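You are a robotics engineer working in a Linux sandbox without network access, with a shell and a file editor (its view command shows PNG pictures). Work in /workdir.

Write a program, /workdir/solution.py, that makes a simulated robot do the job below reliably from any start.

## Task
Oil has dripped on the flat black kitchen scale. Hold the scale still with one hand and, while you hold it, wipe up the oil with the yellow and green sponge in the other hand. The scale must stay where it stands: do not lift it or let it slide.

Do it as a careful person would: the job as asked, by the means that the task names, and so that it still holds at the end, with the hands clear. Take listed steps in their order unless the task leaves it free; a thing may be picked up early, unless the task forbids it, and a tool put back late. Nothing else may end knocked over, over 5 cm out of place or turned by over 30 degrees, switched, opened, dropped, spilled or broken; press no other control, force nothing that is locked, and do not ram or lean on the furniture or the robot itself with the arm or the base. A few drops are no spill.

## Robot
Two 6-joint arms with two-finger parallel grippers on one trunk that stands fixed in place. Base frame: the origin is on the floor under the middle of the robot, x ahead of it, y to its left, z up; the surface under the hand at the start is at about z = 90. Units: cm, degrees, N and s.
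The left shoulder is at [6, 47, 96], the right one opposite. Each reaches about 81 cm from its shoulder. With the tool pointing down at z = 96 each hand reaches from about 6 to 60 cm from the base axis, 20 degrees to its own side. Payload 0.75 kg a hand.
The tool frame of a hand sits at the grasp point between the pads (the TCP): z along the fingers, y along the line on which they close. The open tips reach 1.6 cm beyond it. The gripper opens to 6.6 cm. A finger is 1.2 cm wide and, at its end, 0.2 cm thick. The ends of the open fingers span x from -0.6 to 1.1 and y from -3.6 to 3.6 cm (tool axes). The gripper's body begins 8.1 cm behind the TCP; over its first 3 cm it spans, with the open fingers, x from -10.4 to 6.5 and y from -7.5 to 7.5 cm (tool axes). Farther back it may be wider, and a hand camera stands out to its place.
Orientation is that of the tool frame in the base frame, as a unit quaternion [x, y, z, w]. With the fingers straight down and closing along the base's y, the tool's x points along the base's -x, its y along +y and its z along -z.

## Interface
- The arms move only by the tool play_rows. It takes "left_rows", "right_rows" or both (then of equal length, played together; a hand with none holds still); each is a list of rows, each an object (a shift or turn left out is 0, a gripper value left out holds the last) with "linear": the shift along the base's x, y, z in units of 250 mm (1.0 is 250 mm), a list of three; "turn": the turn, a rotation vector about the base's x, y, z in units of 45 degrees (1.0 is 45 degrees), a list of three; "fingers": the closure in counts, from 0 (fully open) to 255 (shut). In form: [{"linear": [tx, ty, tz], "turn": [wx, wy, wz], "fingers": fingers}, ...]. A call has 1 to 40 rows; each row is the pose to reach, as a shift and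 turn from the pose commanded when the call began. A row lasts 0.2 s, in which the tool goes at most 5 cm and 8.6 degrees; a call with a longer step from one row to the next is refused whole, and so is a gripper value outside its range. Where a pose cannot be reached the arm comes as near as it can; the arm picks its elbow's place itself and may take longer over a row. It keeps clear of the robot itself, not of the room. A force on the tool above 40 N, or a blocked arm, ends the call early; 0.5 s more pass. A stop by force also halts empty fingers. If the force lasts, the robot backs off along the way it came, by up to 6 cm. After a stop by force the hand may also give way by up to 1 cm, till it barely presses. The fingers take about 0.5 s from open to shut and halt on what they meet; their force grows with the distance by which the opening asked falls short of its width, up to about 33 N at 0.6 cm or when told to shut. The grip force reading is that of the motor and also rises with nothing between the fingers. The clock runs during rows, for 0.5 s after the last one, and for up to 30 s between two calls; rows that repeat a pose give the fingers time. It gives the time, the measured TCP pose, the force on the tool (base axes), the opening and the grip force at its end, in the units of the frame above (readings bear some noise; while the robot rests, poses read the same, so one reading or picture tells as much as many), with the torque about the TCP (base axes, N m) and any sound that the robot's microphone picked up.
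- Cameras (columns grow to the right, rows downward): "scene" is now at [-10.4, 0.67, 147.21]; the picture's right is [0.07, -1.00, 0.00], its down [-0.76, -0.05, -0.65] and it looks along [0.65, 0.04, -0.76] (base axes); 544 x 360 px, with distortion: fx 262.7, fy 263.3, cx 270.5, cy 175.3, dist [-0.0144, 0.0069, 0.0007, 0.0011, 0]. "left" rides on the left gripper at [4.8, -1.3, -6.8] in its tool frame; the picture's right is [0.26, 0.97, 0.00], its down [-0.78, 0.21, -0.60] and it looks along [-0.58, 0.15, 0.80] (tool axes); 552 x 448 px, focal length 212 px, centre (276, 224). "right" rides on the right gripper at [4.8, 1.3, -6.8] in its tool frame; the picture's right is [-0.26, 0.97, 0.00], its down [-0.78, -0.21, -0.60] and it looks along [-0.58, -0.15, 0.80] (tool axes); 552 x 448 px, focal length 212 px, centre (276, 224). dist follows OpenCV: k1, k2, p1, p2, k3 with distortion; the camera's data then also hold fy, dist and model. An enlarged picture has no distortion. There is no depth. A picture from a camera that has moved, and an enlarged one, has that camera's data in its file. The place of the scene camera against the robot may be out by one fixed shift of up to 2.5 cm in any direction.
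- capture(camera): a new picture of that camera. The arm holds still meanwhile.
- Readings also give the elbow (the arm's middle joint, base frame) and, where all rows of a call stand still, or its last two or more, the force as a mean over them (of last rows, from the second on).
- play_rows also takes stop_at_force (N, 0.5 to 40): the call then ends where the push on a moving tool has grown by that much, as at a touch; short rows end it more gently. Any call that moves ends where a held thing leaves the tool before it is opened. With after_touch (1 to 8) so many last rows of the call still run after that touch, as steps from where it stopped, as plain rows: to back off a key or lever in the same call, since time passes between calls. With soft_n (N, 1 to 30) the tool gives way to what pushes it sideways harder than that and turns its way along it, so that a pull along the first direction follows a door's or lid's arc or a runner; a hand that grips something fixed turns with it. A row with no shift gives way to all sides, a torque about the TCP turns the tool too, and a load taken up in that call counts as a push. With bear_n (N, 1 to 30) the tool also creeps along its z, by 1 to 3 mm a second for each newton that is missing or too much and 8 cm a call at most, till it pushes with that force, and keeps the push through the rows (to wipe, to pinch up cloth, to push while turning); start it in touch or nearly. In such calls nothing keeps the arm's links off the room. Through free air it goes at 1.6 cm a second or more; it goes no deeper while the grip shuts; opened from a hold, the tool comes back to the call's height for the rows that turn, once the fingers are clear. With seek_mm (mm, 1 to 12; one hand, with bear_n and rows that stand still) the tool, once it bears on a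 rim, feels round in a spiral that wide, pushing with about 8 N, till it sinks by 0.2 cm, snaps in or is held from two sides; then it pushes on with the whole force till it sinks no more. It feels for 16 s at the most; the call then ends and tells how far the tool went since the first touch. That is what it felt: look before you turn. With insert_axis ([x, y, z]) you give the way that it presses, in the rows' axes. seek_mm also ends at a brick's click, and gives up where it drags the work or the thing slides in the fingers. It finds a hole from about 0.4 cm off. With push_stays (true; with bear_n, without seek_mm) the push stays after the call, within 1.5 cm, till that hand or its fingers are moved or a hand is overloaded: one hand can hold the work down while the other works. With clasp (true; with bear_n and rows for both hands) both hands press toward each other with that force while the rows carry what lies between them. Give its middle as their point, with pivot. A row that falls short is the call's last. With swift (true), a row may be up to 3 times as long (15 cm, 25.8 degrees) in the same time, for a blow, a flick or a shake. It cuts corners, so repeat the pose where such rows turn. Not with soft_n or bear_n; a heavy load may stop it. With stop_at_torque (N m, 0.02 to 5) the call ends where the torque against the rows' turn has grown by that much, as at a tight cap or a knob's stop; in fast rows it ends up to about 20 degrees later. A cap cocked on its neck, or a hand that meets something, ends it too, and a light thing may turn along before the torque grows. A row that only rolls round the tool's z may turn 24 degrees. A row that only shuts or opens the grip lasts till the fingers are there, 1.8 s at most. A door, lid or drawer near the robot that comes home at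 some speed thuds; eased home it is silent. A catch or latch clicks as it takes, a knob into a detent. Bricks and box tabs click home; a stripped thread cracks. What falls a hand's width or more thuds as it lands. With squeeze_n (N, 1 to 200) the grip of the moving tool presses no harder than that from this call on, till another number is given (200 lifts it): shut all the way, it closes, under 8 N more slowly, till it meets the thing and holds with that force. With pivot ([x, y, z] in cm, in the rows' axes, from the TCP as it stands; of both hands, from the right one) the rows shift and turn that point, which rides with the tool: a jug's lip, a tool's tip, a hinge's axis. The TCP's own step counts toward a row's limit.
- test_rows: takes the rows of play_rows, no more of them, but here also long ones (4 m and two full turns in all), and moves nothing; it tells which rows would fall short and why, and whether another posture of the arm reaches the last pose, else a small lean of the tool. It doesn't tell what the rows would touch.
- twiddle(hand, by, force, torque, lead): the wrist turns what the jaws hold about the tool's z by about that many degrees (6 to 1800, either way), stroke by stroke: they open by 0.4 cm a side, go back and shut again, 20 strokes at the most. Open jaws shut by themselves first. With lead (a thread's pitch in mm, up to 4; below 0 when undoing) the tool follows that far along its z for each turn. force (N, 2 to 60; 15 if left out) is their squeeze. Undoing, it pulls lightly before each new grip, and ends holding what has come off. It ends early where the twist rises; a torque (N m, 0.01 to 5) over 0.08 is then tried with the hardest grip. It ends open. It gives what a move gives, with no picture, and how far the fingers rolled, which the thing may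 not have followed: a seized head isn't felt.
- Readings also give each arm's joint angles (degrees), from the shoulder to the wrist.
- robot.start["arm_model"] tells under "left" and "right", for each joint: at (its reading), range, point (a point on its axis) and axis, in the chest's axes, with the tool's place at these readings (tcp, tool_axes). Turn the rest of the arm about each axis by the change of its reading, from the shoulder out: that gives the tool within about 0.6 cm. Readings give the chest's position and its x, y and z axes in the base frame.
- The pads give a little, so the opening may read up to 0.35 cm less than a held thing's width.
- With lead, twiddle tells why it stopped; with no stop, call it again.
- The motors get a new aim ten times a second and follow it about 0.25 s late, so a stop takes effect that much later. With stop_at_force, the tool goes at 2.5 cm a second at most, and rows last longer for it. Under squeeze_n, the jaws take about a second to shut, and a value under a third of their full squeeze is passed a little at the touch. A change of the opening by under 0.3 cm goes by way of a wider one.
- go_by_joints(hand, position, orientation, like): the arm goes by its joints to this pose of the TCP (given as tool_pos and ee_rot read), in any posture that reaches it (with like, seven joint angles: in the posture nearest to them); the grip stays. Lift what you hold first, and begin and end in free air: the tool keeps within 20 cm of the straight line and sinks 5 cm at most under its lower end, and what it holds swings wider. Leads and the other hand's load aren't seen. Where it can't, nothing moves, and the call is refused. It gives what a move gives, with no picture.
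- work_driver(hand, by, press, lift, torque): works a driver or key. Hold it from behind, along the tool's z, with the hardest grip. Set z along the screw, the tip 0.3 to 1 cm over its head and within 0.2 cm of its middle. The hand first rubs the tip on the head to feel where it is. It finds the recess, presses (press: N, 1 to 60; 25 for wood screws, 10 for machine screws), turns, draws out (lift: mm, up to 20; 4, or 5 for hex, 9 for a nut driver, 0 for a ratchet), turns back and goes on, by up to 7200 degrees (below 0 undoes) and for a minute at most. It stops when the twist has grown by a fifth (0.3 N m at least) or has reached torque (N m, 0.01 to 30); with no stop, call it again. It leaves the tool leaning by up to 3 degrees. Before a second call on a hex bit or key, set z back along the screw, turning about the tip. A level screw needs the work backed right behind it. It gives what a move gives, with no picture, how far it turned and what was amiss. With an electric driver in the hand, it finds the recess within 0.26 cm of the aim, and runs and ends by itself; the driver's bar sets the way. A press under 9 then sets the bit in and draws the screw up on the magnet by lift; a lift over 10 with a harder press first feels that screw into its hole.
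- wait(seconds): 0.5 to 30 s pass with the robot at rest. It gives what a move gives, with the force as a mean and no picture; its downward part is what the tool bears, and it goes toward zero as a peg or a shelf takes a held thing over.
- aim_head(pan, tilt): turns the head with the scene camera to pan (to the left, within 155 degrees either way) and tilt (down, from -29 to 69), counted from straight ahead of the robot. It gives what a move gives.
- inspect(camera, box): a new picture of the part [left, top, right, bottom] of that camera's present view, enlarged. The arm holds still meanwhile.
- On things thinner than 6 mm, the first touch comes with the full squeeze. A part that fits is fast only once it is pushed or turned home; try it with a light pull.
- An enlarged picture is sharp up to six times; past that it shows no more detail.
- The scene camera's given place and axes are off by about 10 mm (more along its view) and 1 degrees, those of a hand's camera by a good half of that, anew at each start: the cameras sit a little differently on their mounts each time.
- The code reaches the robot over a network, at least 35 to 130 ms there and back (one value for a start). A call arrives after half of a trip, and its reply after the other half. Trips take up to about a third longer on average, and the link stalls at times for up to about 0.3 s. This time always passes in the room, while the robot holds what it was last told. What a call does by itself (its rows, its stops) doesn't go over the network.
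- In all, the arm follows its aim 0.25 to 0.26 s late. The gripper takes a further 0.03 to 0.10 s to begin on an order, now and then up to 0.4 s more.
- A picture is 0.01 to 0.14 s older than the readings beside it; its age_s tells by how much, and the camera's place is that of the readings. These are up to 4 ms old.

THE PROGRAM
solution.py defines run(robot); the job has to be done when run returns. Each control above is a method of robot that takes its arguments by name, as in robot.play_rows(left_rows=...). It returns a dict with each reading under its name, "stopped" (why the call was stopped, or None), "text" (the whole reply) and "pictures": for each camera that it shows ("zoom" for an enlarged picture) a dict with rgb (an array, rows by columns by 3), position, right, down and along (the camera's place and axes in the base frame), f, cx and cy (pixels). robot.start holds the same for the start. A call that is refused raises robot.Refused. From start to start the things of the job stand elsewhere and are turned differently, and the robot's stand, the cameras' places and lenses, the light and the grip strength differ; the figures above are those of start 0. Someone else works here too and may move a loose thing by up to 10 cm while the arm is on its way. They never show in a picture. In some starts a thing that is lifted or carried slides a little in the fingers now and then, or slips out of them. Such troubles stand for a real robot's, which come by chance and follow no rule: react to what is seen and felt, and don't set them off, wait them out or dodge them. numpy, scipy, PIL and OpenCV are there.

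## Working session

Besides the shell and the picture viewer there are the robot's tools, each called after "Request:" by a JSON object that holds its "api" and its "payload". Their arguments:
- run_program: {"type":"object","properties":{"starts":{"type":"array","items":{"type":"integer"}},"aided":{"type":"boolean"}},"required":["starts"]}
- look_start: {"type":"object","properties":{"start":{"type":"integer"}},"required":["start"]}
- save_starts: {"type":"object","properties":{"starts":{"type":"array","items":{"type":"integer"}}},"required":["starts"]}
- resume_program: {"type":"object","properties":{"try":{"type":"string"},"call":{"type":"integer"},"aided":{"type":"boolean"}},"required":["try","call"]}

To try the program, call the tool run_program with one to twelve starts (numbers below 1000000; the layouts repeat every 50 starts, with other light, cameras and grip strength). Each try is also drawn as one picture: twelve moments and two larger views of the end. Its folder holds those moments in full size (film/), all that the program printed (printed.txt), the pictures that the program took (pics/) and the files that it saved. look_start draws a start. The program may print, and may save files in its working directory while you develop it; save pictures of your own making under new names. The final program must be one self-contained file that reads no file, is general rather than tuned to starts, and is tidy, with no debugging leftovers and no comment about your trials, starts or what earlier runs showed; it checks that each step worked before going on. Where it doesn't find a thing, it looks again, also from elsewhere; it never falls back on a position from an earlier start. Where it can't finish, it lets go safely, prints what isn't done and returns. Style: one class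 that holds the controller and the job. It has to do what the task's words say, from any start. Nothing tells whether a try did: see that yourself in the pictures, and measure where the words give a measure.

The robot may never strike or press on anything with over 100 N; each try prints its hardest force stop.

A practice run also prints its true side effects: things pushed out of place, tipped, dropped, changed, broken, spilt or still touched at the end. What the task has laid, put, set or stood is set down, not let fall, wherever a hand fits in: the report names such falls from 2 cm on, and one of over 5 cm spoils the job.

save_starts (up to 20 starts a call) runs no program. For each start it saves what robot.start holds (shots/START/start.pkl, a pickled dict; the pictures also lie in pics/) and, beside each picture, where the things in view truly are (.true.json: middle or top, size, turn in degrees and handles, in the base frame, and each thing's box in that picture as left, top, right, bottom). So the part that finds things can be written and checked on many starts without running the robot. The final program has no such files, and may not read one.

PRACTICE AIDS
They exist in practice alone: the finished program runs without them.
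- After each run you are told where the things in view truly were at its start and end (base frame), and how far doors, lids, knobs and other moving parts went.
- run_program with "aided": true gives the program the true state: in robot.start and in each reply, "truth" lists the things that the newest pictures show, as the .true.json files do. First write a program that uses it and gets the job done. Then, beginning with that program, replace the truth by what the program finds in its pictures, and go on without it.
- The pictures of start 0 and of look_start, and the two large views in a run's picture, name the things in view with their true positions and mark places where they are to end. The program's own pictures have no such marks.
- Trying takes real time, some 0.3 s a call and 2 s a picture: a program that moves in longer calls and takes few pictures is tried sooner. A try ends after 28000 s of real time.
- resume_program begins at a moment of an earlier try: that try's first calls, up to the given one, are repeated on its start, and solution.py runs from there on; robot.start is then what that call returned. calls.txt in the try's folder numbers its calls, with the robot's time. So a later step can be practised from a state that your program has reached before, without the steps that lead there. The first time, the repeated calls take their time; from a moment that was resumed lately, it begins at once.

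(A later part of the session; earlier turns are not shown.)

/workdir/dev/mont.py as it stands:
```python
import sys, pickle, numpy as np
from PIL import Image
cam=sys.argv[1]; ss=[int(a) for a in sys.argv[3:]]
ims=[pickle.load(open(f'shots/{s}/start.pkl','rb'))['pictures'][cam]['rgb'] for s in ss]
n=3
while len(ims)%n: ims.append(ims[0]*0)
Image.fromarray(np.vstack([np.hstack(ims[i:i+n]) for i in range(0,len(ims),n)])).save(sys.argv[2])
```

```bash
cd /workdir; python3 dev/mont.py left dev/m1.png 2 3 6 9 12 16;python3 dev/mont.py right dev/m2.png 1 3 6 9 12 16; cat shots/3/pics/000_scene.true.json; echo; cat shots/1/pics/000_scene.true.json; python3 - <<'E'
import pickle
for s in range(0,40,3):
    d=pickle.load(open(f'shots/{s}/start.pkl','rb'))
    p=d['pictures']
    print(s,p['scene']['position'],p['scene']['f'],p['scene'].get('dist'),p['left']['f'],p['right']['f'],p['left'].get('dist'),p['scene']['rgb'].shape,p['left']['rgb'].shape, d['left_joint angles'], d['right_joint angles'])
E
```

```text
{"time_s": 0.0, "things": [{"name": "sponge", "centre": [30.5, -15.8, 91.6], "corners": [[35.0, -12.9, 91.7], [29.5, -10.5, 90.3], [26.0, -18.8, 90.3], [31.5, -21.1, 90.3]], "top_z": 93.2, "box": [343, 166, 393, 208]}, {"name": "kitchen scale", "centre": [43.0, 0.0, 90.9], "size": [17.0, 22.0, 1.8], "yaw": -90.0, "tilt": 0, "foot_top_z": [90.0, 91.8], "box": [268, 112, 338, 177]}, {"name": "kitchen scale tare button", "centre": [34.4, -5.5, 91.9], "handles": [[34.4, -5.5, 92.1]], "moves": "slides", "axis": [0.0, 0.0, -1.0], "now": -0.0, "shut_open": [0.0, 0.2], "box": [321, 164, 328, 170]}, {"name": "cordless stick blender", "centre": [67.5, -43.5, 108.5], "size": [6.4, 6.4, 36.1], "yaw": -90.0, "tilt": 0, "foot_top_z": [90.5, 126.6], "box": [504, -10, 538, 5]}, {"name": "saucepan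 of soap batter", "centre": [68.5, -36.4, 96.3], "size": [34.4, 26.6, 12.6], "yaw": -90.0, "tilt": 0, "foot_top_z": [90.0, 102.6], "box": [387, 49, 506, 113]}, {"name": "jug of lye solution", "centre": [64.0, 25.0, 97.2], "size": [17.3, 12.0, 14.5], "yaw": 110.0, "tilt": 0, "foot_top_z": [90.0, 104.5], "handles": [[61.3, 32.6, 98.0]], "box": [203, 53, 242, 89]}]}
{"time_s": 0.0, "things": [{"name": "sponge", "centre": [42.6, -6.5, 91.6], "corners": [[47.6, -4.5, 90.3], [38.8, -2.6, 91.7], [37.6, -8.5, 90.3], [46.4, -10.4, 90.3]], "top_z": 93.2, "box": [325, 173, 359, 211]}, {"name": "kitchen scale", "centre": [43.0, 10.0, 90.9], "size": [17.0, 22.0, 1.8], "yaw": -90.0, "tilt": 0, "foot_top_z": [90.0, 91.8], "box": [239, 152, 314, 219]}, {"name": "kitchen scale tare button", "centre": [34.4, 4.5, 91.9], "handles": [[34.4, 4.5, 92.1]], "moves": "slides", "axis": [0.0, 0.0, -1.0], "now": -0.0, "shut_open": [0.0, 0.2], "box": [292, 205, 300, 212]}, {"name": "jug of lye solution", "centre": [64.0, 35.0, 97.2], "size": [17.3, 12.0, 14.5], "yaw": 110.0, "tilt": 0, "foot_top_z": [90.0, 104.5], "handles": [[61.3, 42.5, 98.0]], "box": [181, 84, 238, 139]}, {"name": "splash goggles", "centre": [56.6, 54.1, 91.9], "size": [16.3, 12.7, 3.9], "yaw": -87.0, "tilt": 0, "foot_top_z": [90.0, 93.9], "box": [118, 121, 175, 150]}]}0 [-10.4    0.67 147.21] 262.7 [-0.0144  0.0069  0.0007  0.0011  0.    ] 212.3 212.3 None (360, 544, 3) (448, 552, 3) [59.6, 10.4, 0.0, 62.9, 0.0, 107.2, 59.5] [-37.7, 2.6, 0.0, 84.6, 0.0, 95.0, -37.7]
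3 [-10.94   1.53 146.68] 290.7 [-0.0144  0.0069  0.0007  0.0011  0.    ] 212.3 212.3 None (360, 544, 3) (448, 552, 3) [60.1, 14.0, 0.0, 67.2, 0.0, 99.5, 60.0] [38.8, -0.1, 0.0, 85.6, 0.0, 95.1, 38.6]
6 [ -9.18  -0.27 148.98] 227.0 [-0.0144  0.0069  0.0007  0.0011  0.    ] 212.3 212.3 None (360, 544, 3) (448, 552, 3) [60.0, 13.4, 0.0, 68.2, -0.1, 99.2, 60.0] [60.0, 13.1, 0.0, 68.4, 0.0, 99.1, 59.9]
9 [ -9.44  -1.65 148.72] 273.6 [-0.0144  0.0069  0.0007  0.0011  0.    ] 212.3 212.3 None (360, 544, 3) (448, 552, 3) [60.1, 13.5, 0.0, 67.9, 0.0, 99.4, 59.9] [49.8, 4.3, 0.0, 80.2, 0.0, 96.1, 49.7]
12 [-11.4    0.97 146.12] 211.4 [-0.0144  0.0069  0.0007  0.0011  0.    ] 212.3 212.3 None (360, 544, 3) (448, 552, 3) [60.3, 16.6, 0.0, 63.5, 0.1, 100.7, 60.3] [60.1, 13.6, 0.0, 67.6, 0.0, 99.3, 60.0]
15 [-12.51  -2.39 145.37] 213.2 [-0.0144  0.0069  0.0007  0.0011  0.    ] 212.3 212.3 None (360, 544, 3) (448, 552, 3) [59.8, 11.3, 0.0, 70.8, 0.0, 98.3, 59.8] [-44.5, 3.2, 0.0, 78.0, -0.1, 100.8, -44.5]
18 [ -9.53   1.65 148.57] 230.0 [-0.0144  0.0069  0.0007  0.0011  0.    ] 212.3 212.3 None (360, 544, 3) (448, 552, 3) [60.3, 16.8, 0.0, 63.3, 0.0, 100.8, 60.3] [38.2, -2.3, 0.0, 83.6, 0.0, 99.3, 38.1]
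21 [-11.29  -1.81 146.36] 285.0 [-0.0144  0.0069  0.0007  0.0011  0.    ] 212.3 212.3 None (360, 544, 3) (448, 552, 3) [61.4, 24.8, 0.0, 50.9, 0.1, 105.2, 61.2] [22.8, 1.8, 0.0, 83.3, 0.1, 95.6, 22.7]
24 [-10.01   1.03 147.75] 292.4 [-0.0144  0.0069  0.0007  0.0011  0.    ] 212.3 212.3 None (360, 544, 3) (448, 552, 3) [60.3, 16.3, 0.0, 63.9, 0.0, 100.5, 60.3] [50.5, 9.1, 0.0, 74.0, 0.1, 97.6, 50.3]
27 [-10.13   1.72 147.71] 212.8 [-0.0144  0.0069  0.0007  0.0011  0.    ] 212.3 212.3 None (360, 544, 3) (448, 552, 3) [60.9, 20.6, 0.0, 57.4, -0.1, 102.8, 60.8] [49.6, 3.2, 0.0, 81.7, 0.1, 95.8, 49.4]
30 [ -9.44  -1.09 148.6 ] 260.2 [-0.0144  0.0069  0.0007  0.0011  0.    ] 212.3 212.3 None (360, 544, 3) (448, 552, 3) [61.2, 23.3, 0.0, 53.1, 0.1, 104.3, 61.0] [50.3, 8.8, 0.0, 74.3, 0.2, 97.5, 50.3]
33 [-10.65   0.31 146.88] 294.2 [-0.0144  0.0069  0.0007  0.0011  0.    ] 212.3 212.3 None (360, 544, 3) (448, 552, 3) [59.8, 12.3, 0.0, 63.9, -0.1, 104.4, 59.8] [60.0, 11.9, 0.0, 70.1, 0.0, 98.5, 59.9]
36 [-10.1   -1.66 147.74] 260.1 [-0.0144  0.0069  0.0007  0.0011  0.    ] 212.3 212.3 None (360, 544, 3) (448, 552, 3) [60.1, 14.2, 0.0, 66.8, -0.1, 99.6, 60.0] [59.6, 8.2, 0.0, 75.2, 0.0, 97.2, 59.5]
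39 [-10.62  -0.29 146.9 ] 264.6 [-0.0144  0.0069  0.0007  0.0011  0.    ] 212.3 212.3 None (360, 544, 3) (448, 552, 3) [60.2, 18.3, 0.0, 53.0, 0.0, 109.4, 60.1] [49.8, 5.2, 0.0, 79.1, 0.2, 96.4, 49.8]
```

View /workdir/dev/m1.png

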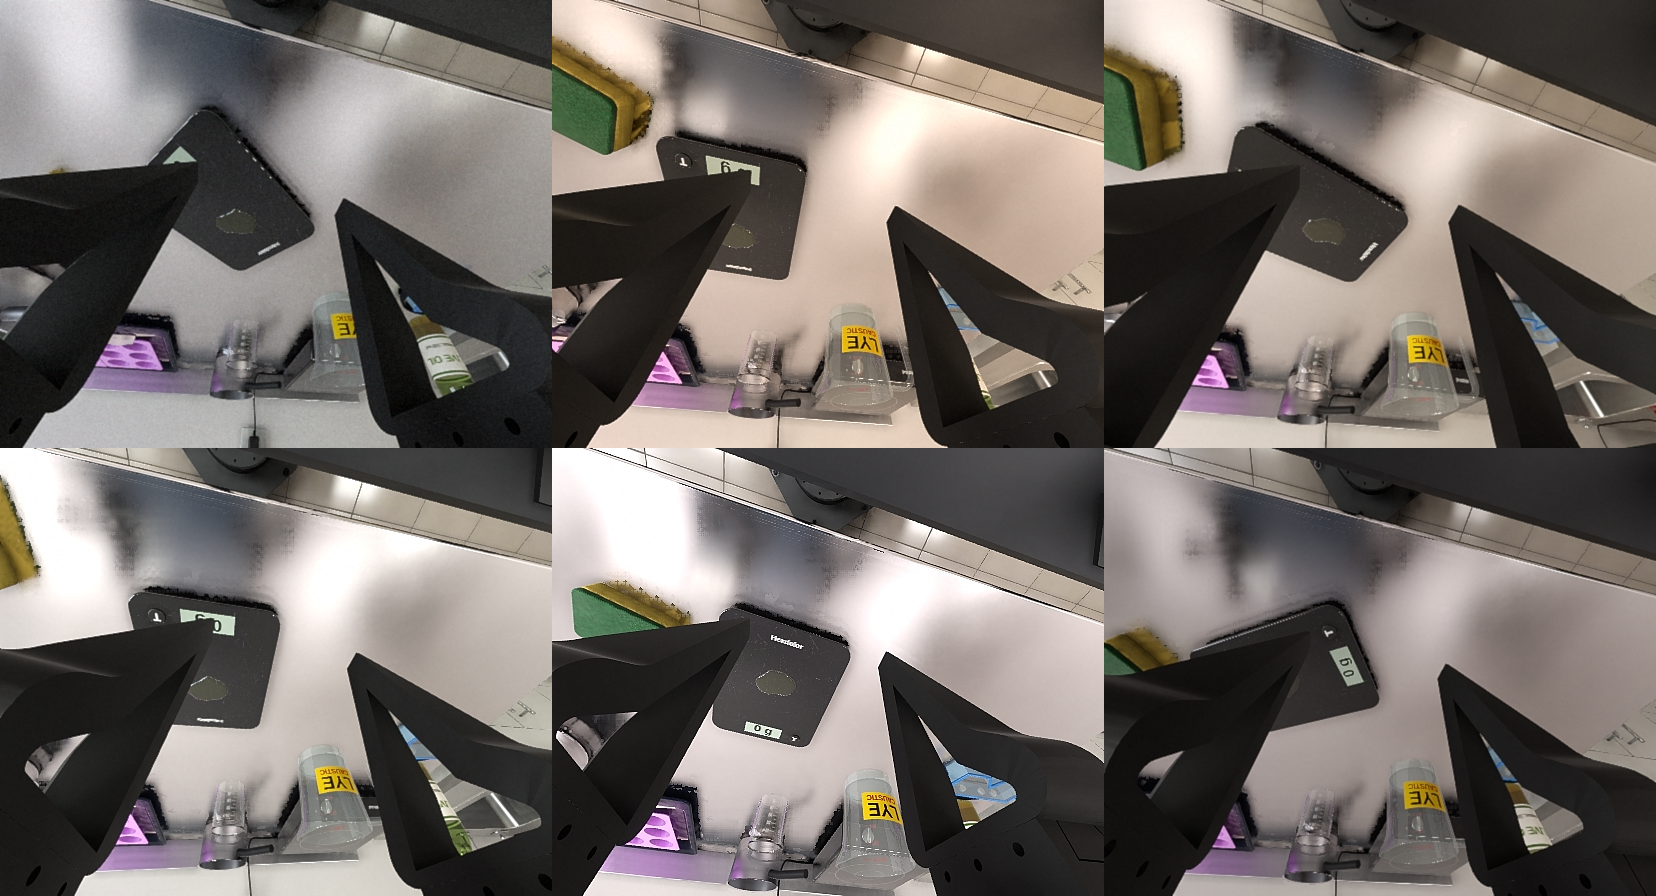

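View /workdir/dev/m2.png

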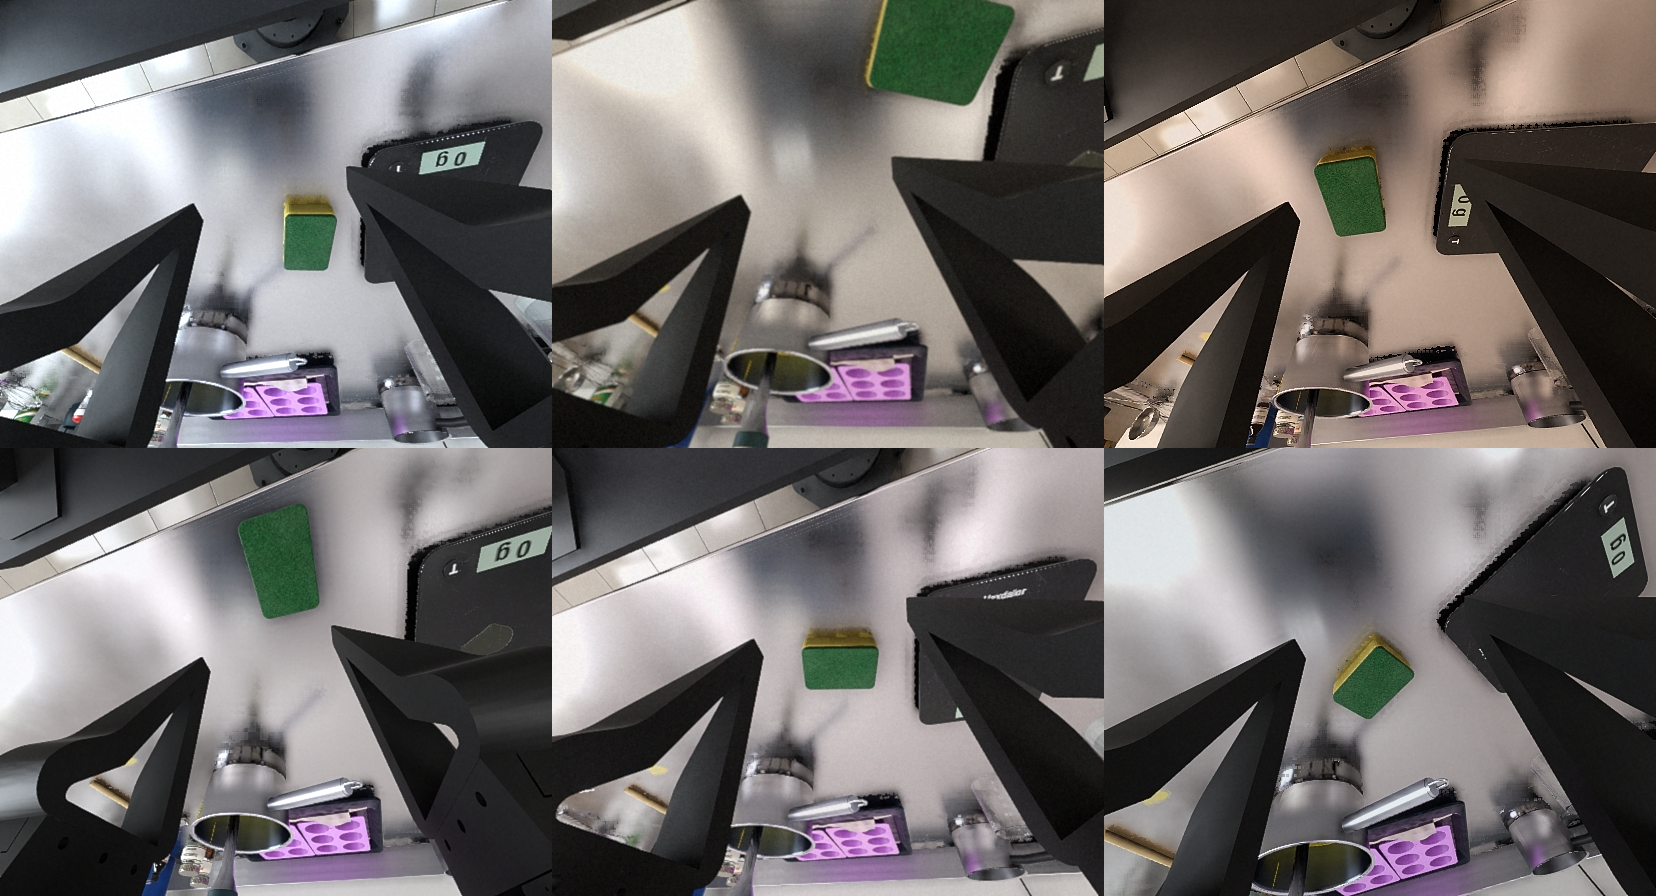

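```bash
cd /workdir; cat > dev/base.py <<'E'
import pickle, time
import numpy as np
from scipy.spatial.transform import Rotation as Rot
np.set_printoptions(precision=2, suppress=True, linewidth=200)

def down(yaw):
    return Rot.from_euler('z', yaw, degrees=True) * Rot.from_quat([0, 1, 0, 0])

class Base:
    def __init__(s, robot):
        s.robot = robot; s.last = robot.start; s.log = []
    def note(s, r, tag):
        s.last = r
        s.log.append((tag, r))
        return r
    def pos(s, h): return np.array(s.last[h + '_tool_pos'], float)
    def rot(s, h): return Rot.from_quat(s.last[h + '_ee_rot'])
    def rows(s, h, p, R, n, fingers=None):
        d = np.array(p, float) - s.pos(h); w = (R * s.rot(h).inv()).as_rotvec(degrees=True)
        out = []
        for i in range(1, n + 1):
            t = i / n
            row = {'linear': (d * t / 25).tolist(), 'turn': (w * t / 45).tolist()}
            if fingers is not None: row['fingers'] = fingers
            out.append(row)
        return out
    def move(s, goals, step=3.5, tag='', fingers=None, hold=1, **kw):
        n = 1
        for h, (p, R) in goals.items():
            n = max(n, int(np.ceil(np.linalg.norm(np.array(p) - s.pos(h)) / step)), int(np.ceil(np.degrees((R * s.rot(h).inv()).magnitude()) / 7)))
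        a = {}
        for h, (p, R) in goals.items():
            r = s.rows(h, p, R, n, fingers); a[h + '_rows'] = r + r[-1:] * hold
        r = s.note(s.robot.play_rows(**a, **kw), tag)
        for h, (p, R) in goals.items():
            print(tag, h, 't', r['time'], 'at', s.pos(h), 'err', s.pos(h) - p, (s.rot(h) * R.inv()).as_rotvec(degrees=True), 'F', r[h + '_contact_force'], 'gap', r[h + '_finger_gap'], r[h + '_grip_force'], r['stopped'], list(r.get('pictures', {})))
        return r
    def cap(s, c, tag=''):
        return s.note(s.robot.capture(camera=c), tag or 'cap')
    def save(s):
        pickle.dump(s.log, open('log.pkl', 'wb'))
    def truth(s, r=None):
        t = (r or s.last)['truth']
        if isinstance(t, dict): t = t['things']
        return {x['name']: x for x in t}
E
cat dev/base.py > solution.py; cat >> solution.py <<'E'
def run(robot):
    b = Base(robot)
    print(robot.start['truth'])
    T = b.truth(); sp = T['sponge']; c = np.array(sp['corners'])
    e = c[1]-c[0] if np.linalg.norm((c[1]-c[0])[:2])>7.5 else c[2]-c[1]
    yaw = (np.degrees(np.arctan2(e[1], e[0])) + 45) % 180 - 45
    print('yaw', yaw)
    r = b.move({'left': ([30, 30, 110], down(0)), 'right': ([30, -35, 110], down(0))}, tag='apart')
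    print(r['text']); print(r.keys())
    r = b.note(robot.aim_head(pan=-3, tilt=47), 'head'); print(r['text'], list(r.get('pictures', {})))
    r = b.note(robot.inspect(camera='scene', box=[180, 110, 380, 240]), 'zoom'); print(r['text']); print({k: v for k, v in r['pictures']['zoom'].items() if k != 'rgb'}, r['pictures']['zoom']['rgb'].shape)
    ctr = np.array(sp['centre'])
    for z in (106, 100, 96.5):
        p = np.array([ctr[0], ctr[1], z])
        for k in range(4):
            b.move({'right': (p, down(yaw))}, tag=f'z{z}')
        b.cap('right')
    for d in ([0.2,0,0],[0.2,0,0],[0.2,0,0],[-0.2,0,0],[-0.2,0,0],[-0.2,0,0],[0,0.2,0],[0,0.2,0],[0,0.2,0],[0,-0.2,0],[0,-0.2,0],[0,-0.2,0]):
        p0 = b.pos('right')
        r = b.note(robot.play_rows(right_rows=[{'linear': (np.array(d)/25).tolist()}]*2), 'small')
        print(d, b.pos('right') - p0, r['right_contact_force'])
    b.save()
E
```

```text
(no output)
```

Request:
{"api": "run_program", "payload": {"starts": [3], "aided": true}}

```text
start 3: the program crashed; ended at 3 s after 3 calls; force stops 0; side effects: none; picture: runs/003_start3/film.png
truly, at the start (base frame, cm): sponge middle [30.5, -15.8, 91.6]; kitchen scale middle [43.0, 0.0, 90.9], turned -90.0 degrees; kitchen scale tare button middle [34.4, -5.5, 91.9], slid to -0.0 (shut 0.0, open 0.2); cordless stick blender middle [67.5, -43.5, 108.5], turned -90.0 degrees; saucepan of soap batter middle [68.5, -36.4, 96.3], turned -90.0 degrees; jug of lye solution middle [64.0, 25.0, 97.2], turned 110.0 degrees
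truly, at the end (base frame, cm): sponge middle [30.5, -15.8, 91.6]; kitchen scale middle [43.0, 0.0, 90.9], turned -90.0 degrees; splash goggles middle [56.6, 44.1, 91.9], turned -87.0 degrees; kitchen scale tare button middle [34.4, -5.5, 91.9], slid to -0.0 (shut 0.0, open 0.2); jug of lye solution middle [64.0, 25.0, 97.2], turned 110.0 degrees; cordless stick blender middle [67.5, -43.5, 108.5], turned -90.0 degrees; saucepan of soap batter middle [68.5, -36.4, 96.3], turned -90.0 degrees; lid middle [68.0, 49.0, 113.3], turned -70.0 degrees; bottle of olive oil middle [68.0, 49.0, 101.9], turned -70.0 degrees
truly, parts that move: kitchen scale tare button slides from 0 (shut) to 2 (open) mm: -0 at the start, -0 to -0 on the way, -0 at the end
40.0, -200.0]
chest position: [-0.0, -0.0, 96.0]
chest axes: [[1.0, 0.0, 0.0], [0.0, 1.0, 0.0], [0.0, 0.0, 1.0]]
head pan, tilt: [8.9, 52.6]
dict_keys(['stopped', 'text', 'time', 'left_tool_pos', 'left_ee_rot', 'left_contact_force', 'left_wrist_torque', 'left_finger_gap', 'left_grip_force', 'left_joint angles', 'left_elbow', 'right_tool_pos', 'right_ee_rot', 'right_contact_force', 'right_wrist_torque', 'right_finger_gap', 'right_grip_force', 'right_joint angles', 'right_elbow', "left joints allow a turn about the tool's z of", "right joints allow a turn about the tool's z of", 'chest position', 'chest axes', 'head pan, tilt', 'truth', 'pictures'])
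time: 3.2
left_tool_pos: [30.29, 29.85, 110.03]
left_ee_rot: [-0.003, 1.0, -0.001, -0.005]
left_contact_force: [10.6, -8.5, 4.6]
left_wrist_torque: [-0.17, -0.43, 0.05]
left_finger_gap: 6.59
left_grip_force: 0.0
left_joint angles: [34.9, -11.0, 0.0, 94.5, 0.5, 97.0, 35.2]
left_elbow: [6.1, 46.88, 126.59]
right_tool_pos: [30.28, -34.69, 109.93]
right_ee_rot: [0.002, 1.0, 0.002, -0.003]
right_contact_force: [11.7, 7.0, 5.8]
right_wrist_torque: [0.06, -0.38, -0.07]
right_finger_gap: 6.59
right_grip_force: 0.1
right_joint angles: [26.6, -15.8, 0.0, 99.3, 0.4, 96.9, 26.9]
right_elbow: [3.81, -48.11, 126.49]
chest position: [-0.0, -0.0, 96.0]
chest axes: [[1.0, 0.0, 0.0], [0.0, 1.0, 0.0], [0.0, 0.0, 1.0]]
head pan, tilt: [-3.0, 47.1] []
2.71 times; it has an f, cx and cy of its own
{'position': array([-10.03,  -0.55, 147.68]), 'right': array([-0.05, -1.  ,  0.  ]), 'down': array([-0.73,  0.04, -0.68]), 'along': array([ 0.68, -0.04, -0.73]), 'f': 788.8, 'cx': 246.3, 'cy': 180.0, 'age_s': 0.021} (358, 544, 3)
Traceback (most recent call last):
  File "solution.py", line 61, in run
    b.move({'right': (p, down(yaw))}, tag=f'z{z}')
    ~~~~~~^^^^^^^^^^^^^^^^^^^^^^^^^^^^^^^^^^^^^^^^
  File "solution.py", line 30, in move
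    n = max(n, int(np.ceil(np.linalg.norm(np.array(p) - s.pos(h)) / step)), int(np.ceil(np.degrees((R * s.rot(h).inv()).magnitude()) / 7)))
                                                        ~~~~~^^^
  File "solution.py", line 16, in pos
    def pos(s, h): return np.array(s.last[h + '_tool_pos'], float)
                                   ~~~~~~^^^^^^^^^^^^^^^^^
KeyError: 'right_tool_pos'
```

```bash
cd /workdir; sed -i 's/^        s.last = r$/        s.last = {**s.last, **r}/' dev/base.py solution.py; head -60 runs/003_start3/printed.txt | cut -c1-400; cat runs/003_start3/calls.txt; ls runs/003_start3 runs/003_start3/pics
```

```text
[{'name': 'sponge', 'centre': [30.5, -15.8, 91.6], 'corners': [[35.0, -12.9, 91.7], [29.5, -10.5, 90.3], [26.0, -18.8, 90.3], [31.5, -21.1, 90.3]], 'top_z': 93.2}, {'name': 'kitchen scale', 'centre': [43.0, 0.0, 90.9], 'size': [17.0, 22.0, 1.8], 'yaw': -90.0, 'tilt': 0, 'foot_top_z': [90.0, 91.8]}, {'name': 'kitchen scale tare button', 'centre': [34.4, -5.5, 91.9], 'handles': [[34.4, -5.5, 92.1]],
yaw 67.13549187810035
apart left t 2.0 at [ 30.31  29.83 110.04] err [ 0.31 -0.17  0.04] [-0.23  0.57  0.34] F [12.6, -8.2, 5.7] gap 6.59 0.0 None []
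apart right t 2.0 at [ 30.36 -34.61 109.96] err [ 0.36  0.39 -0.04] [ 0.23  0.34 -0.23] F [12.6, 7.4, 5.5] gap 6.59 0.1 None []
time: 2.0
left_tool_pos: [30.31, 29.83, 110.04]
left_ee_rot: [-0.003, 1.0, -0.002, -0.005]
left_contact_force: [12.6, -8.2, 5.7]
left_wrist_torque: [-0.17, -0.4, 0.06]
left_finger_gap: 6.59
left_grip_force: 0.0
left_joint angles: [34.9, -11.0, 0.0, 94.5, 0.5, 97.0, 35.2]
left_elbow: [6.1, 46.88, 126.59]
right_tool_pos: [30.36, -34.61, 109.96]
right_ee_rot: [0.002, 1.0, 0.002, -0.003]
right_contact_force: [12.6, 7.4, 5.5]
right_wrist_torque: [0.12, -0.45, -0.03]
right_finger_gap: 6.59
right_grip_force: 0.1
right_joint angles: [26.7, -15.7, 0.0, 99.1, 0.4, 96.9, 26.9]
right_elbow: [3.9, -48.1, 126.51]
left joints allow a turn about the tool's z of: [210.0, -140.0]
right joints allow a turn about the tool's z of: [140.0, -200.0]
chest position: [-0.0, -0.0, 96.0]
chest axes: [[1.0, 0.0, 0.0], [0.0, 1.0, 0.0], [0.0, 0.0, 1.0]]
head pan, tilt: [8.9, 52.6]
dict_keys(['stopped', 'text', 'time', 'left_tool_pos', 'left_ee_rot', 'left_contact_force', 'left_wrist_torque', 'left_finger_gap', 'left_grip_force', 'left_joint angles', 'left_elbow', 'right_tool_pos', 'right_ee_rot', 'right_contact_force', 'right_wrist_torque', 'right_finger_gap', 'right_grip_force', 'right_joint angles', 'right_elbow', "left joints allow a turn about the tool's z of", "right j
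time: 3.2
left_tool_pos: [30.29, 29.85, 110.03]
left_ee_rot: [-0.003, 1.0, -0.001, -0.005]
left_contact_force: [10.6, -8.5, 4.6]
left_wrist_torque: [-0.17, -0.43, 0.05]
left_finger_gap: 6.59
left_grip_force: 0.0
left_joint angles: [34.9, -11.0, 0.0, 94.5, 0.5, 97.0, 35.2]
left_elbow: [6.1, 46.88, 126.59]
right_tool_pos: [30.28, -34.69, 109.93]
right_ee_rot: [0.002, 1.0, 0.002, -0.003]
right_contact_force: [11.7, 7.0, 5.8]
right_wrist_torque: [0.06, -0.38, -0.07]
right_finger_gap: 6.59
right_grip_force: 0.1
right_joint angles: [26.6, -15.8, 0.0, 99.3, 0.4, 96.9, 26.9]
right_elbow: [3.81, -48.11, 126.49]
chest position: [-0.0, -0.0, 96.0]
chest axes: [[1.0, 0.0, 0.0], [0.0, 1.0, 0.0], [0.0, 0.0, 1.0]]
head pan, tilt: [-3.0, 47.1] []
2.71 times; it has an f, cx and cy of its own
{'position': array([-10.03,  -0.55, 147.68]), 'right': array([-0.05, -1.  ,  0.  ]), 'down': array([-0.73,  0.04, -0.68]), 'along': array([ 0.68, -0.04, -0.73]), 'f': 788.8, 'cx': 246.3, 'cy': 180.0, 'age_s': 0.021} (358, 544, 3)
Traceback (most recent call last):
  File "solution.py", line 61, in run
    b.move({'right': (p, down(yaw))}, tag=f'z{z}')
    ~~~~~~^^^^^^^^^^^^^^^^^^^^^^^^^^^^^^^^^^^^^^^^
  File "solution.py", line 30, in move
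    n = max(n, int(np.ceil(np.linalg.norm(np.array(p) - s.pos(h)) / step)), int(np.ceil(np.degrees((R * s.rot(h).inv()).magnitude()) / 7)))
                                                        ~~~~~^^^
1 2.0 s play_rows
2 3.2 s aim_head
3 3.2 s inspect
runs/003_start3:
calls.txt
film
film.png
pics
printed.txt
solution.py

runs/003_start3/pics:
000_left.json
000_left.png
000_right.json
000_right.png
000_scene.json
000_scene.png
003_zoom.json
003_zoom.png
```

Request:
{"api": "run_program", "payload": {"starts": [3], "aided": true}}

```text
start 3: the program ran to its end; ended at 29 s after 30 calls; force stops 0; side effects: none; picture: runs/004_start3/film.png
truly, at the start (base frame, cm): sponge middle [30.5, -15.8, 91.6]; kitchen scale middle [43.0, 0.0, 90.9], turned -90.0 degrees; kitchen scale tare button middle [34.4, -5.5, 91.9], slid to -0.0 (shut 0.0, open 0.2); cordless stick blender middle [67.5, -43.5, 108.5], turned -90.0 degrees; saucepan of soap batter middle [68.5, -36.4, 96.3], turned -90.0 degrees; jug of lye solution middle [64.0, 25.0, 97.2], turned 110.0 degrees
truly, at the end (base frame, cm): sponge middle [30.5, -15.8, 91.6]; kitchen scale middle [43.0, 0.0, 90.9], turned -90.0 degrees; kitchen scale tare button middle [34.4, -5.5, 91.9], slid to -0.0 (shut 0.0, open 0.2); splash goggles middle [56.6, 44.1, 91.9], turned -87.0 degrees; jug of lye solution middle [64.0, 25.0, 97.2], turned 110.0 degrees; lid middle [68.0, 49.0, 113.3], turned -70.0 degrees; bottle of olive oil middle [68.0, 49.0, 101.9], turned -70.0 degrees
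truly, parts that move: kitchen scale tare button slides from 0 (shut) to 2 (open) mm: -0 at the start, -0 to -0 on the way, -0 at the end
 [[1.0, 0.0, 0.0], [0.0, 1.0, 0.0], [0.0, 0.0, 1.0]]
head pan, tilt: [-3.0, 47.1] []
2.71 times; it has an f, cx and cy of its own
{'position': array([-10.03,  -0.55, 147.68]), 'right': array([-0.05, -1.  ,  0.  ]), 'down': array([-0.73,  0.04, -0.68]), 'along': array([ 0.68, -0.04, -0.73]), 'f': 788.8, 'cx': 246.3, 'cy': 180.0, 'age_s': 0.021} (358, 544, 3)
z106 right t 6.0 at [ 30.18 -16.3  106.22] err [-0.32 -0.5   0.22] [ 0.57  0.38 -0.23] F [-10.3, -12.9, -8.0] gap 6.59 0.1 None []
z106 right t 7.0 at [ 30.46 -15.8  106.07] err [-0.04  0.    0.07] [ 0.22 -0.13  0.28] F [-8.9, -14.2, -8.9] gap 6.59 0.1 None []
z106 right t 8.0 at [ 30.45 -15.78 106.08] err [-0.05  0.02  0.08] [ 0.22 -0.13  0.28] F [-6.8, -9.7, -4.4] gap 6.59 0.0 None []
z106 right t 9.0 at [ 30.45 -15.78 105.92] err [-0.05  0.02 -0.08] [-0.29  0.22  0.02] F [-9.3, -11.0, -6.8] gap 6.59 0.1 None []
z100 right t 10.2 at [ 30.55 -15.73 100.43] err [0.05 0.07 0.43] [ 0.16 -0.03  0.02] F [0.3, 1.7, 7.1] gap 6.59 0.0 None []
z100 right t 11.2 at [ 30.5  -15.77  99.94] err [ 0.    0.03 -0.06] [ 0.16 -0.03  0.02] F [1.1, 1.5, 6.5] gap 6.59 0.1 None []
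z100 right t 12.2 at [ 30.49 -15.77  99.91] err [-0.01  0.03 -0.09] [ 0.16 -0.03  0.02] F [-2.9, -1.5, 3.3] gap 6.59 0.0 None []
z100 right t 13.1 at [ 30.49 -15.79  99.89] err [-0.01  0.01 -0.11] [ 0.16 -0.03  0.02] F [1.3, 2.7, 5.4] gap 6.59 0.0 None []
z96.5 right t 14.4 at [ 30.51 -15.98  96.61] err [ 0.01 -0.18  0.11] [-0.29 -0.19  0.02] F [-1.3, -1.9, 4.2] gap 6.59 0.1 None []
z96.5 right t 15.3 at [ 30.46 -15.93  96.29] err [-0.04 -0.13 -0.21] [-0.44  0.26 -0.14] F [-3.4, -6.4, 1.5] gap 6.59 0.1 None []
z96.5 right t 16.3 at [ 30.46 -15.91  96.29] err [-0.04 -0.11 -0.21] [-0.44  0.26 -0.14] F [-7.2, -9.8, -1.8] gap 6.59 0.1 None []
z96.5 right t 17.3 at [ 30.4  -15.83  96.34] err [-0.1  -0.03 -0.16] [-0.06  0.51 -0.23] F [-6.6, -8.0, -2.3] gap 6.59 0.1 None []
[0.2, 0, 0] [0.22 0.14 0.23] [-9.5, -10.2, -3.8]
[0.2, 0, 0] [0.12 0.07 0.05] [-10.2, -10.8, -3.1]
[0.2, 0, 0] [ 0.2  -0.06 -0.07] [-9.9, -11.2, -4.1]
[-0.2, 0, 0] [0.01 0.02 0.01] [-8.0, -9.9, -2.4]
[-0.2, 0, 0] [-0.03  0.03  0.  ] [2.2, 0.4, 2.6]
[-0.2, 0, 0] [-0.11 -0.02 -0.11] [5.8, 5.3, 4.6]
[0, 0.2, 0] [-0.12  0.09  0.01] [-3.4, -5.7, -0.7]
[0, 0.2, 0] [-0.09  0.12  0.02] [-7.3, -11.0, -3.8]
[0, 0.2, 0] [0.05 0.2  0.06] [-9.1, -12.7, -2.9]
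[0, -0.2, 0] [0.   0.01 0.  ] [-2.9, -2.6, -0.3]
[0, -0.2, 0] [0. 0. 0.] [-1.0, -1.5, 1.6]
[0, -0.2, 0] [ 0.01 -0.06 -0.04] [2.8, 7.1, 4.6]
```

```bash
cd /workdir; ls runs/004_start3 runs/004_start3/pics; cat > dev/tile.py <<'E'
import sys, numpy as np
from PIL import Image
out=sys.argv[1]; n=int(sys.argv[2]); ims=[Image.open(f).convert('RGB') for f in sys.argv[3:]]
w=max(i.width for i in ims); h=max(i.height for i in ims)
M=Image.new('RGB',(w*n,h*((len(ims)+n-1)//n)))
for k,i in enumerate(ims): M.paste(i,(w*(k%n),h*(k//n)))
M.save(out)
E
python3 dev/tile.py dev/t.png 2 runs/004_start3/pics/003_zoom.png runs/004_start3/pics/0{08,13,18}_right.png
```

```text
runs/004_start3:
calls.txt
film
film.png
log.pkl
pics
printed.txt
solution.py

runs/004_start3/pics:
000_left.json
000_left.png
000_right.json
000_right.png
000_scene.json
000_scene.png
003_zoom.json
003_zoom.png
009_right.json
009_right.png
015_right.json
015_right.png
021_right.json
021_right.pngTraceback (most recent call last):
  File "/workdir/dev/tile.py", line 3, in <module>
    out=sys.argv[1]; n=int(sys.argv[2]); ims=[Image.open(f).convert('RGB') for f in sys.argv[3:]]
                                              ~~~~~~~~~~^^^
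    fp = builtins.open(filename, "rb")
FileNotFoundError: [Errno 2] No such file or directory: 'runs/004_start3/pics/008_right.png'
```

View /workdir/dev/t.png

```text
The path /workdir/dev/t.png does not exist. Please provide a valid path.
```

View /workdir/runs/004_start3/film.png

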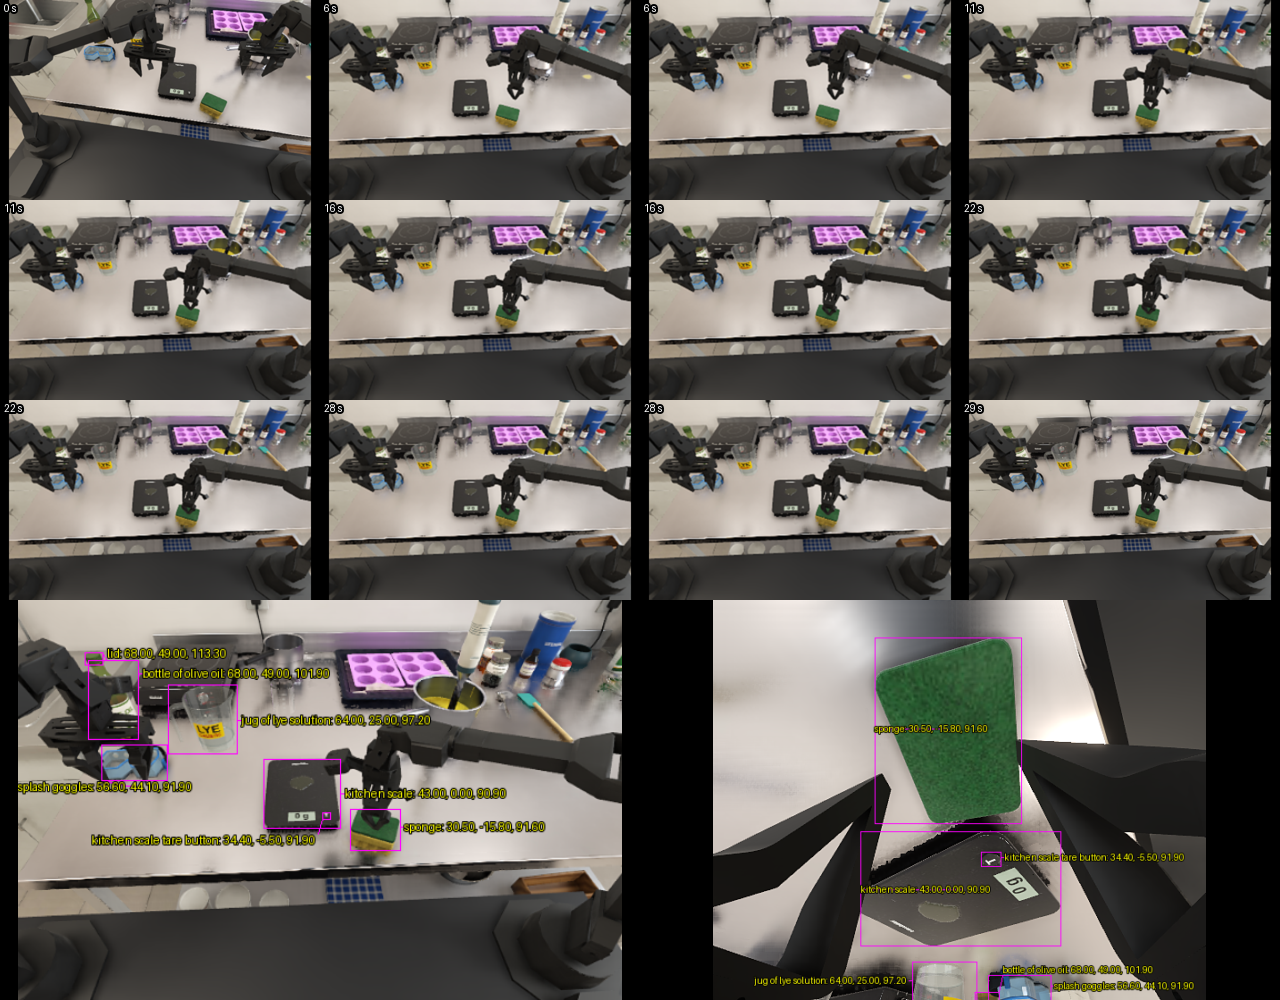

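```bash
cd /workdir; python3 dev/tile.py dev/t.png 2 runs/004_start3/pics/003_zoom.png runs/004_start3/pics/0{09,15,21}_right.png; ls runs/004_start3/film; python3 -c "
from PIL import Image;import glob
for f in sorted(glob.glob('runs/004_start3/film/*')): print(f,Image.open(f).size)"; cat runs/004_start3/calls.txt | head -20
```

```text
00_0s.png
01_6s.png
02_6s.png
03_11s.png
04_11s.png
05_16s.png
06_16s.png
07_22s.png
08_22s.png
09_28s.png
10_28s.png
11_29s.png
runs/004_start3/film/00_0s.png (640, 400)
runs/004_start3/film/01_6s.png (640, 400)
runs/004_start3/film/02_6s.png (640, 400)
runs/004_start3/film/03_11s.png (640, 400)
runs/004_start3/film/04_11s.png (640, 400)
runs/004_start3/film/05_16s.png (640, 400)
runs/004_start3/film/06_16s.png (640, 400)
runs/004_start3/film/07_22s.png (640, 400)
runs/004_start3/film/08_22s.png (640, 400)
runs/004_start3/film/09_28s.png (640, 400)
runs/004_start3/film/10_28s.png (640, 400)
runs/004_start3/film/11_29s.png (640, 400)
1 2.0 s play_rows
2 3.2 s aim_head
3 3.2 s inspect
4 6.0 s play_rows
5 7.0 s play_rows
6 8.0 s play_rows
7 9.0 s play_rows
8 9.0 s capture
9 10.2 s play_rows
10 11.2 s play_rows
11 12.2 s play_rows
12 13.1 s play_rows
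13 13.2 s capture
14 14.4 s play_rows
15 15.3 s play_rows
16 16.3 s play_rows
17 17.3 s play_rows
18 17.3 s capture
19 18.3 s play_rows
20 19.3 s play_rows
```

View /workdir/dev/t.png

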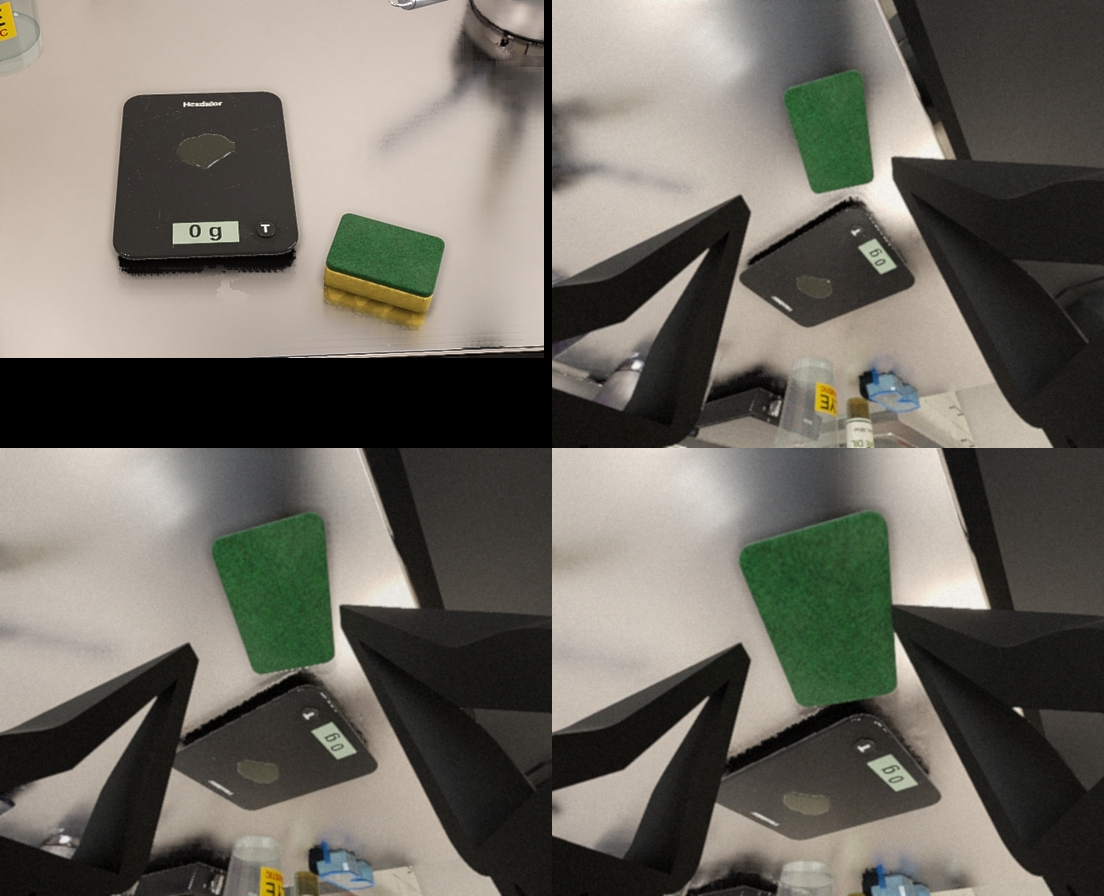

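```bash
cd /workdir; cat dev/base.py > solution.py; cat >> solution.py <<'E'
def proj(c, P):
    d = np.array(P) - c['position']
    return np.array([c['cx'] + c['f'] * d @ c['right'] / (d @ c['along']), c['cy'] + c['f'] * d @ c['down'] / (d @ c['along'])])
def run(robot):
    b = Base(robot)
    r = b.move({'left': ([30, 30, 110], down(0)), 'right': ([30, -35, 110], down(0))}, tag='apart')
    b.note(robot.aim_head(pan=0, tilt=35), 'head')
    c = b.cap('scene')['pictures']['scene']
    b.note(robot.inspect(camera='right', box=[160, 120, 400, 260]), 'tips')
    b.note(robot.inspect(camera='left', box=[160, 120, 400, 260]), 'tips')
    p = np.array([42, 8, 104.])
    for yaw, fing in ((90, 0), (0, 255)):
        R = Rot.from_euler('y', 35, degrees=True) * down(yaw)
        b.move({'left': (p, R)}, tag='pose', fingers=fing)
        b.move({'left': (p, R)}, tag='pose', fingers=fing, hold=3)
        u = proj(c, p + R.apply([0, 0, -12]))
        b.note(robot.inspect(camera='scene', box=[int(u[0] - 110), int(u[1] - 80), int(u[0] + 110), int(u[1] + 70)]), 'zoom')
    b.note(robot.inspect(camera='left', box=[160, 120, 400, 260]), 'tips')
    b.cap('left')
    b.save()
E
```

```text
(no output)
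```

Request:
{"api": "run_program", "payload": {"starts": [3], "aided": true}}

```text
start 3: the program ran to its end; ended at 9 s after 13 calls; force stops 0; side effects: none; picture: runs/005_start3/film.png
truly, at the start (base frame, cm): sponge middle [30.5, -15.8, 91.6]; kitchen scale middle [43.0, 0.0, 90.9], turned -90.0 degrees; kitchen scale tare button middle [34.4, -5.5, 91.9], slid to -0.0 (shut 0.0, open 0.2); cordless stick blender middle [67.5, -43.5, 108.5], turned -90.0 degrees; saucepan of soap batter middle [68.5, -36.4, 96.3], turned -90.0 degrees; jug of lye solution middle [64.0, 25.0, 97.2], turned 110.0 degrees
truly, at the end (base frame, cm): sponge middle [30.5, -15.8, 91.6]; kitchen scale middle [43.0, 0.0, 90.9], turned -90.0 degrees; kitchen scale tare button middle [34.4, -5.5, 91.9], slid to -0.0 (shut 0.0, open 0.2); jug of lye solution middle [64.0, 25.0, 97.2], turned 110.0 degrees; splash goggles middle [56.6, 44.1, 91.9], turned -87.0 degrees; cordless stick blender middle [67.5, -43.5, 108.5], turned -90.0 degrees; saucepan of soap batter middle [68.5, -36.4, 96.3], turned -90.0 degrees
truly, parts that move: kitchen scale tare button slides from 0 (shut) to 2 (open) mm: -0 at the start, -0 to -0 on the way, -0 at the end
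apart left t 2.0 at [ 30.31  29.83 110.04] err [ 0.31 -0.17  0.04] [-0.23  0.57  0.34] F [12.6, -8.2, 5.7] gap 6.59 0.0 None []
apart right t 2.0 at [ 30.36 -34.61 109.96] err [ 0.36  0.39 -0.04] [ 0.23  0.34 -0.23] F [12.6, 7.4, 5.5] gap 6.59 0.1 None []
pose left t 6.0 at [ 37.35  16.2  106.23] err [-4.65  8.2   2.23] [ -9.48 -10.68 -31.7 ] F [-22.0, 17.9, -13.3] gap 6.59 0.1 None []
pose left t 6.8 at [ 37.41  16.17 106.12] err [-4.59  8.17  2.12] [ -9.04 -10.59 -30.86] F [-19.9, 18.0, -12.3] gap 6.59 0.0 None []
pose left t 8.1 at [ 37.51  15.6  105.85] err [-4.49  7.6   1.85] [ 31.76 -14.24  45.88] F [-10.5, 8.7, -2.6] gap 0.0 26.0 None []
pose left t 8.9 at [ 37.61  15.21 105.7 ] err [-4.39  7.21  1.7 ] [ 29.83 -13.55  43.14] F [-23.4, 18.6, -12.5] gap 0.0 25.9 None []
```

```bash
cd /workdir; d=$(ls -d runs/* | tail -1); ls $d/pics/*.png; python3 dev/tile.py dev/t.png 2 $(ls $d/pics/*.png | tail -6)
```

```text
runs/005_start3/pics/000_left.png
runs/005_start3/pics/000_right.png
runs/005_start3/pics/000_scene.png
runs/005_start3/pics/003_scene.png
runs/005_start3/pics/004_zoom.png
runs/005_start3/pics/005_zoom.png
runs/005_start3/pics/008_zoom.png
runs/005_start3/pics/012_zoom.png
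runs/005_start3/pics/013_zoom.png
runs/005_start3/pics/014_left.png
```

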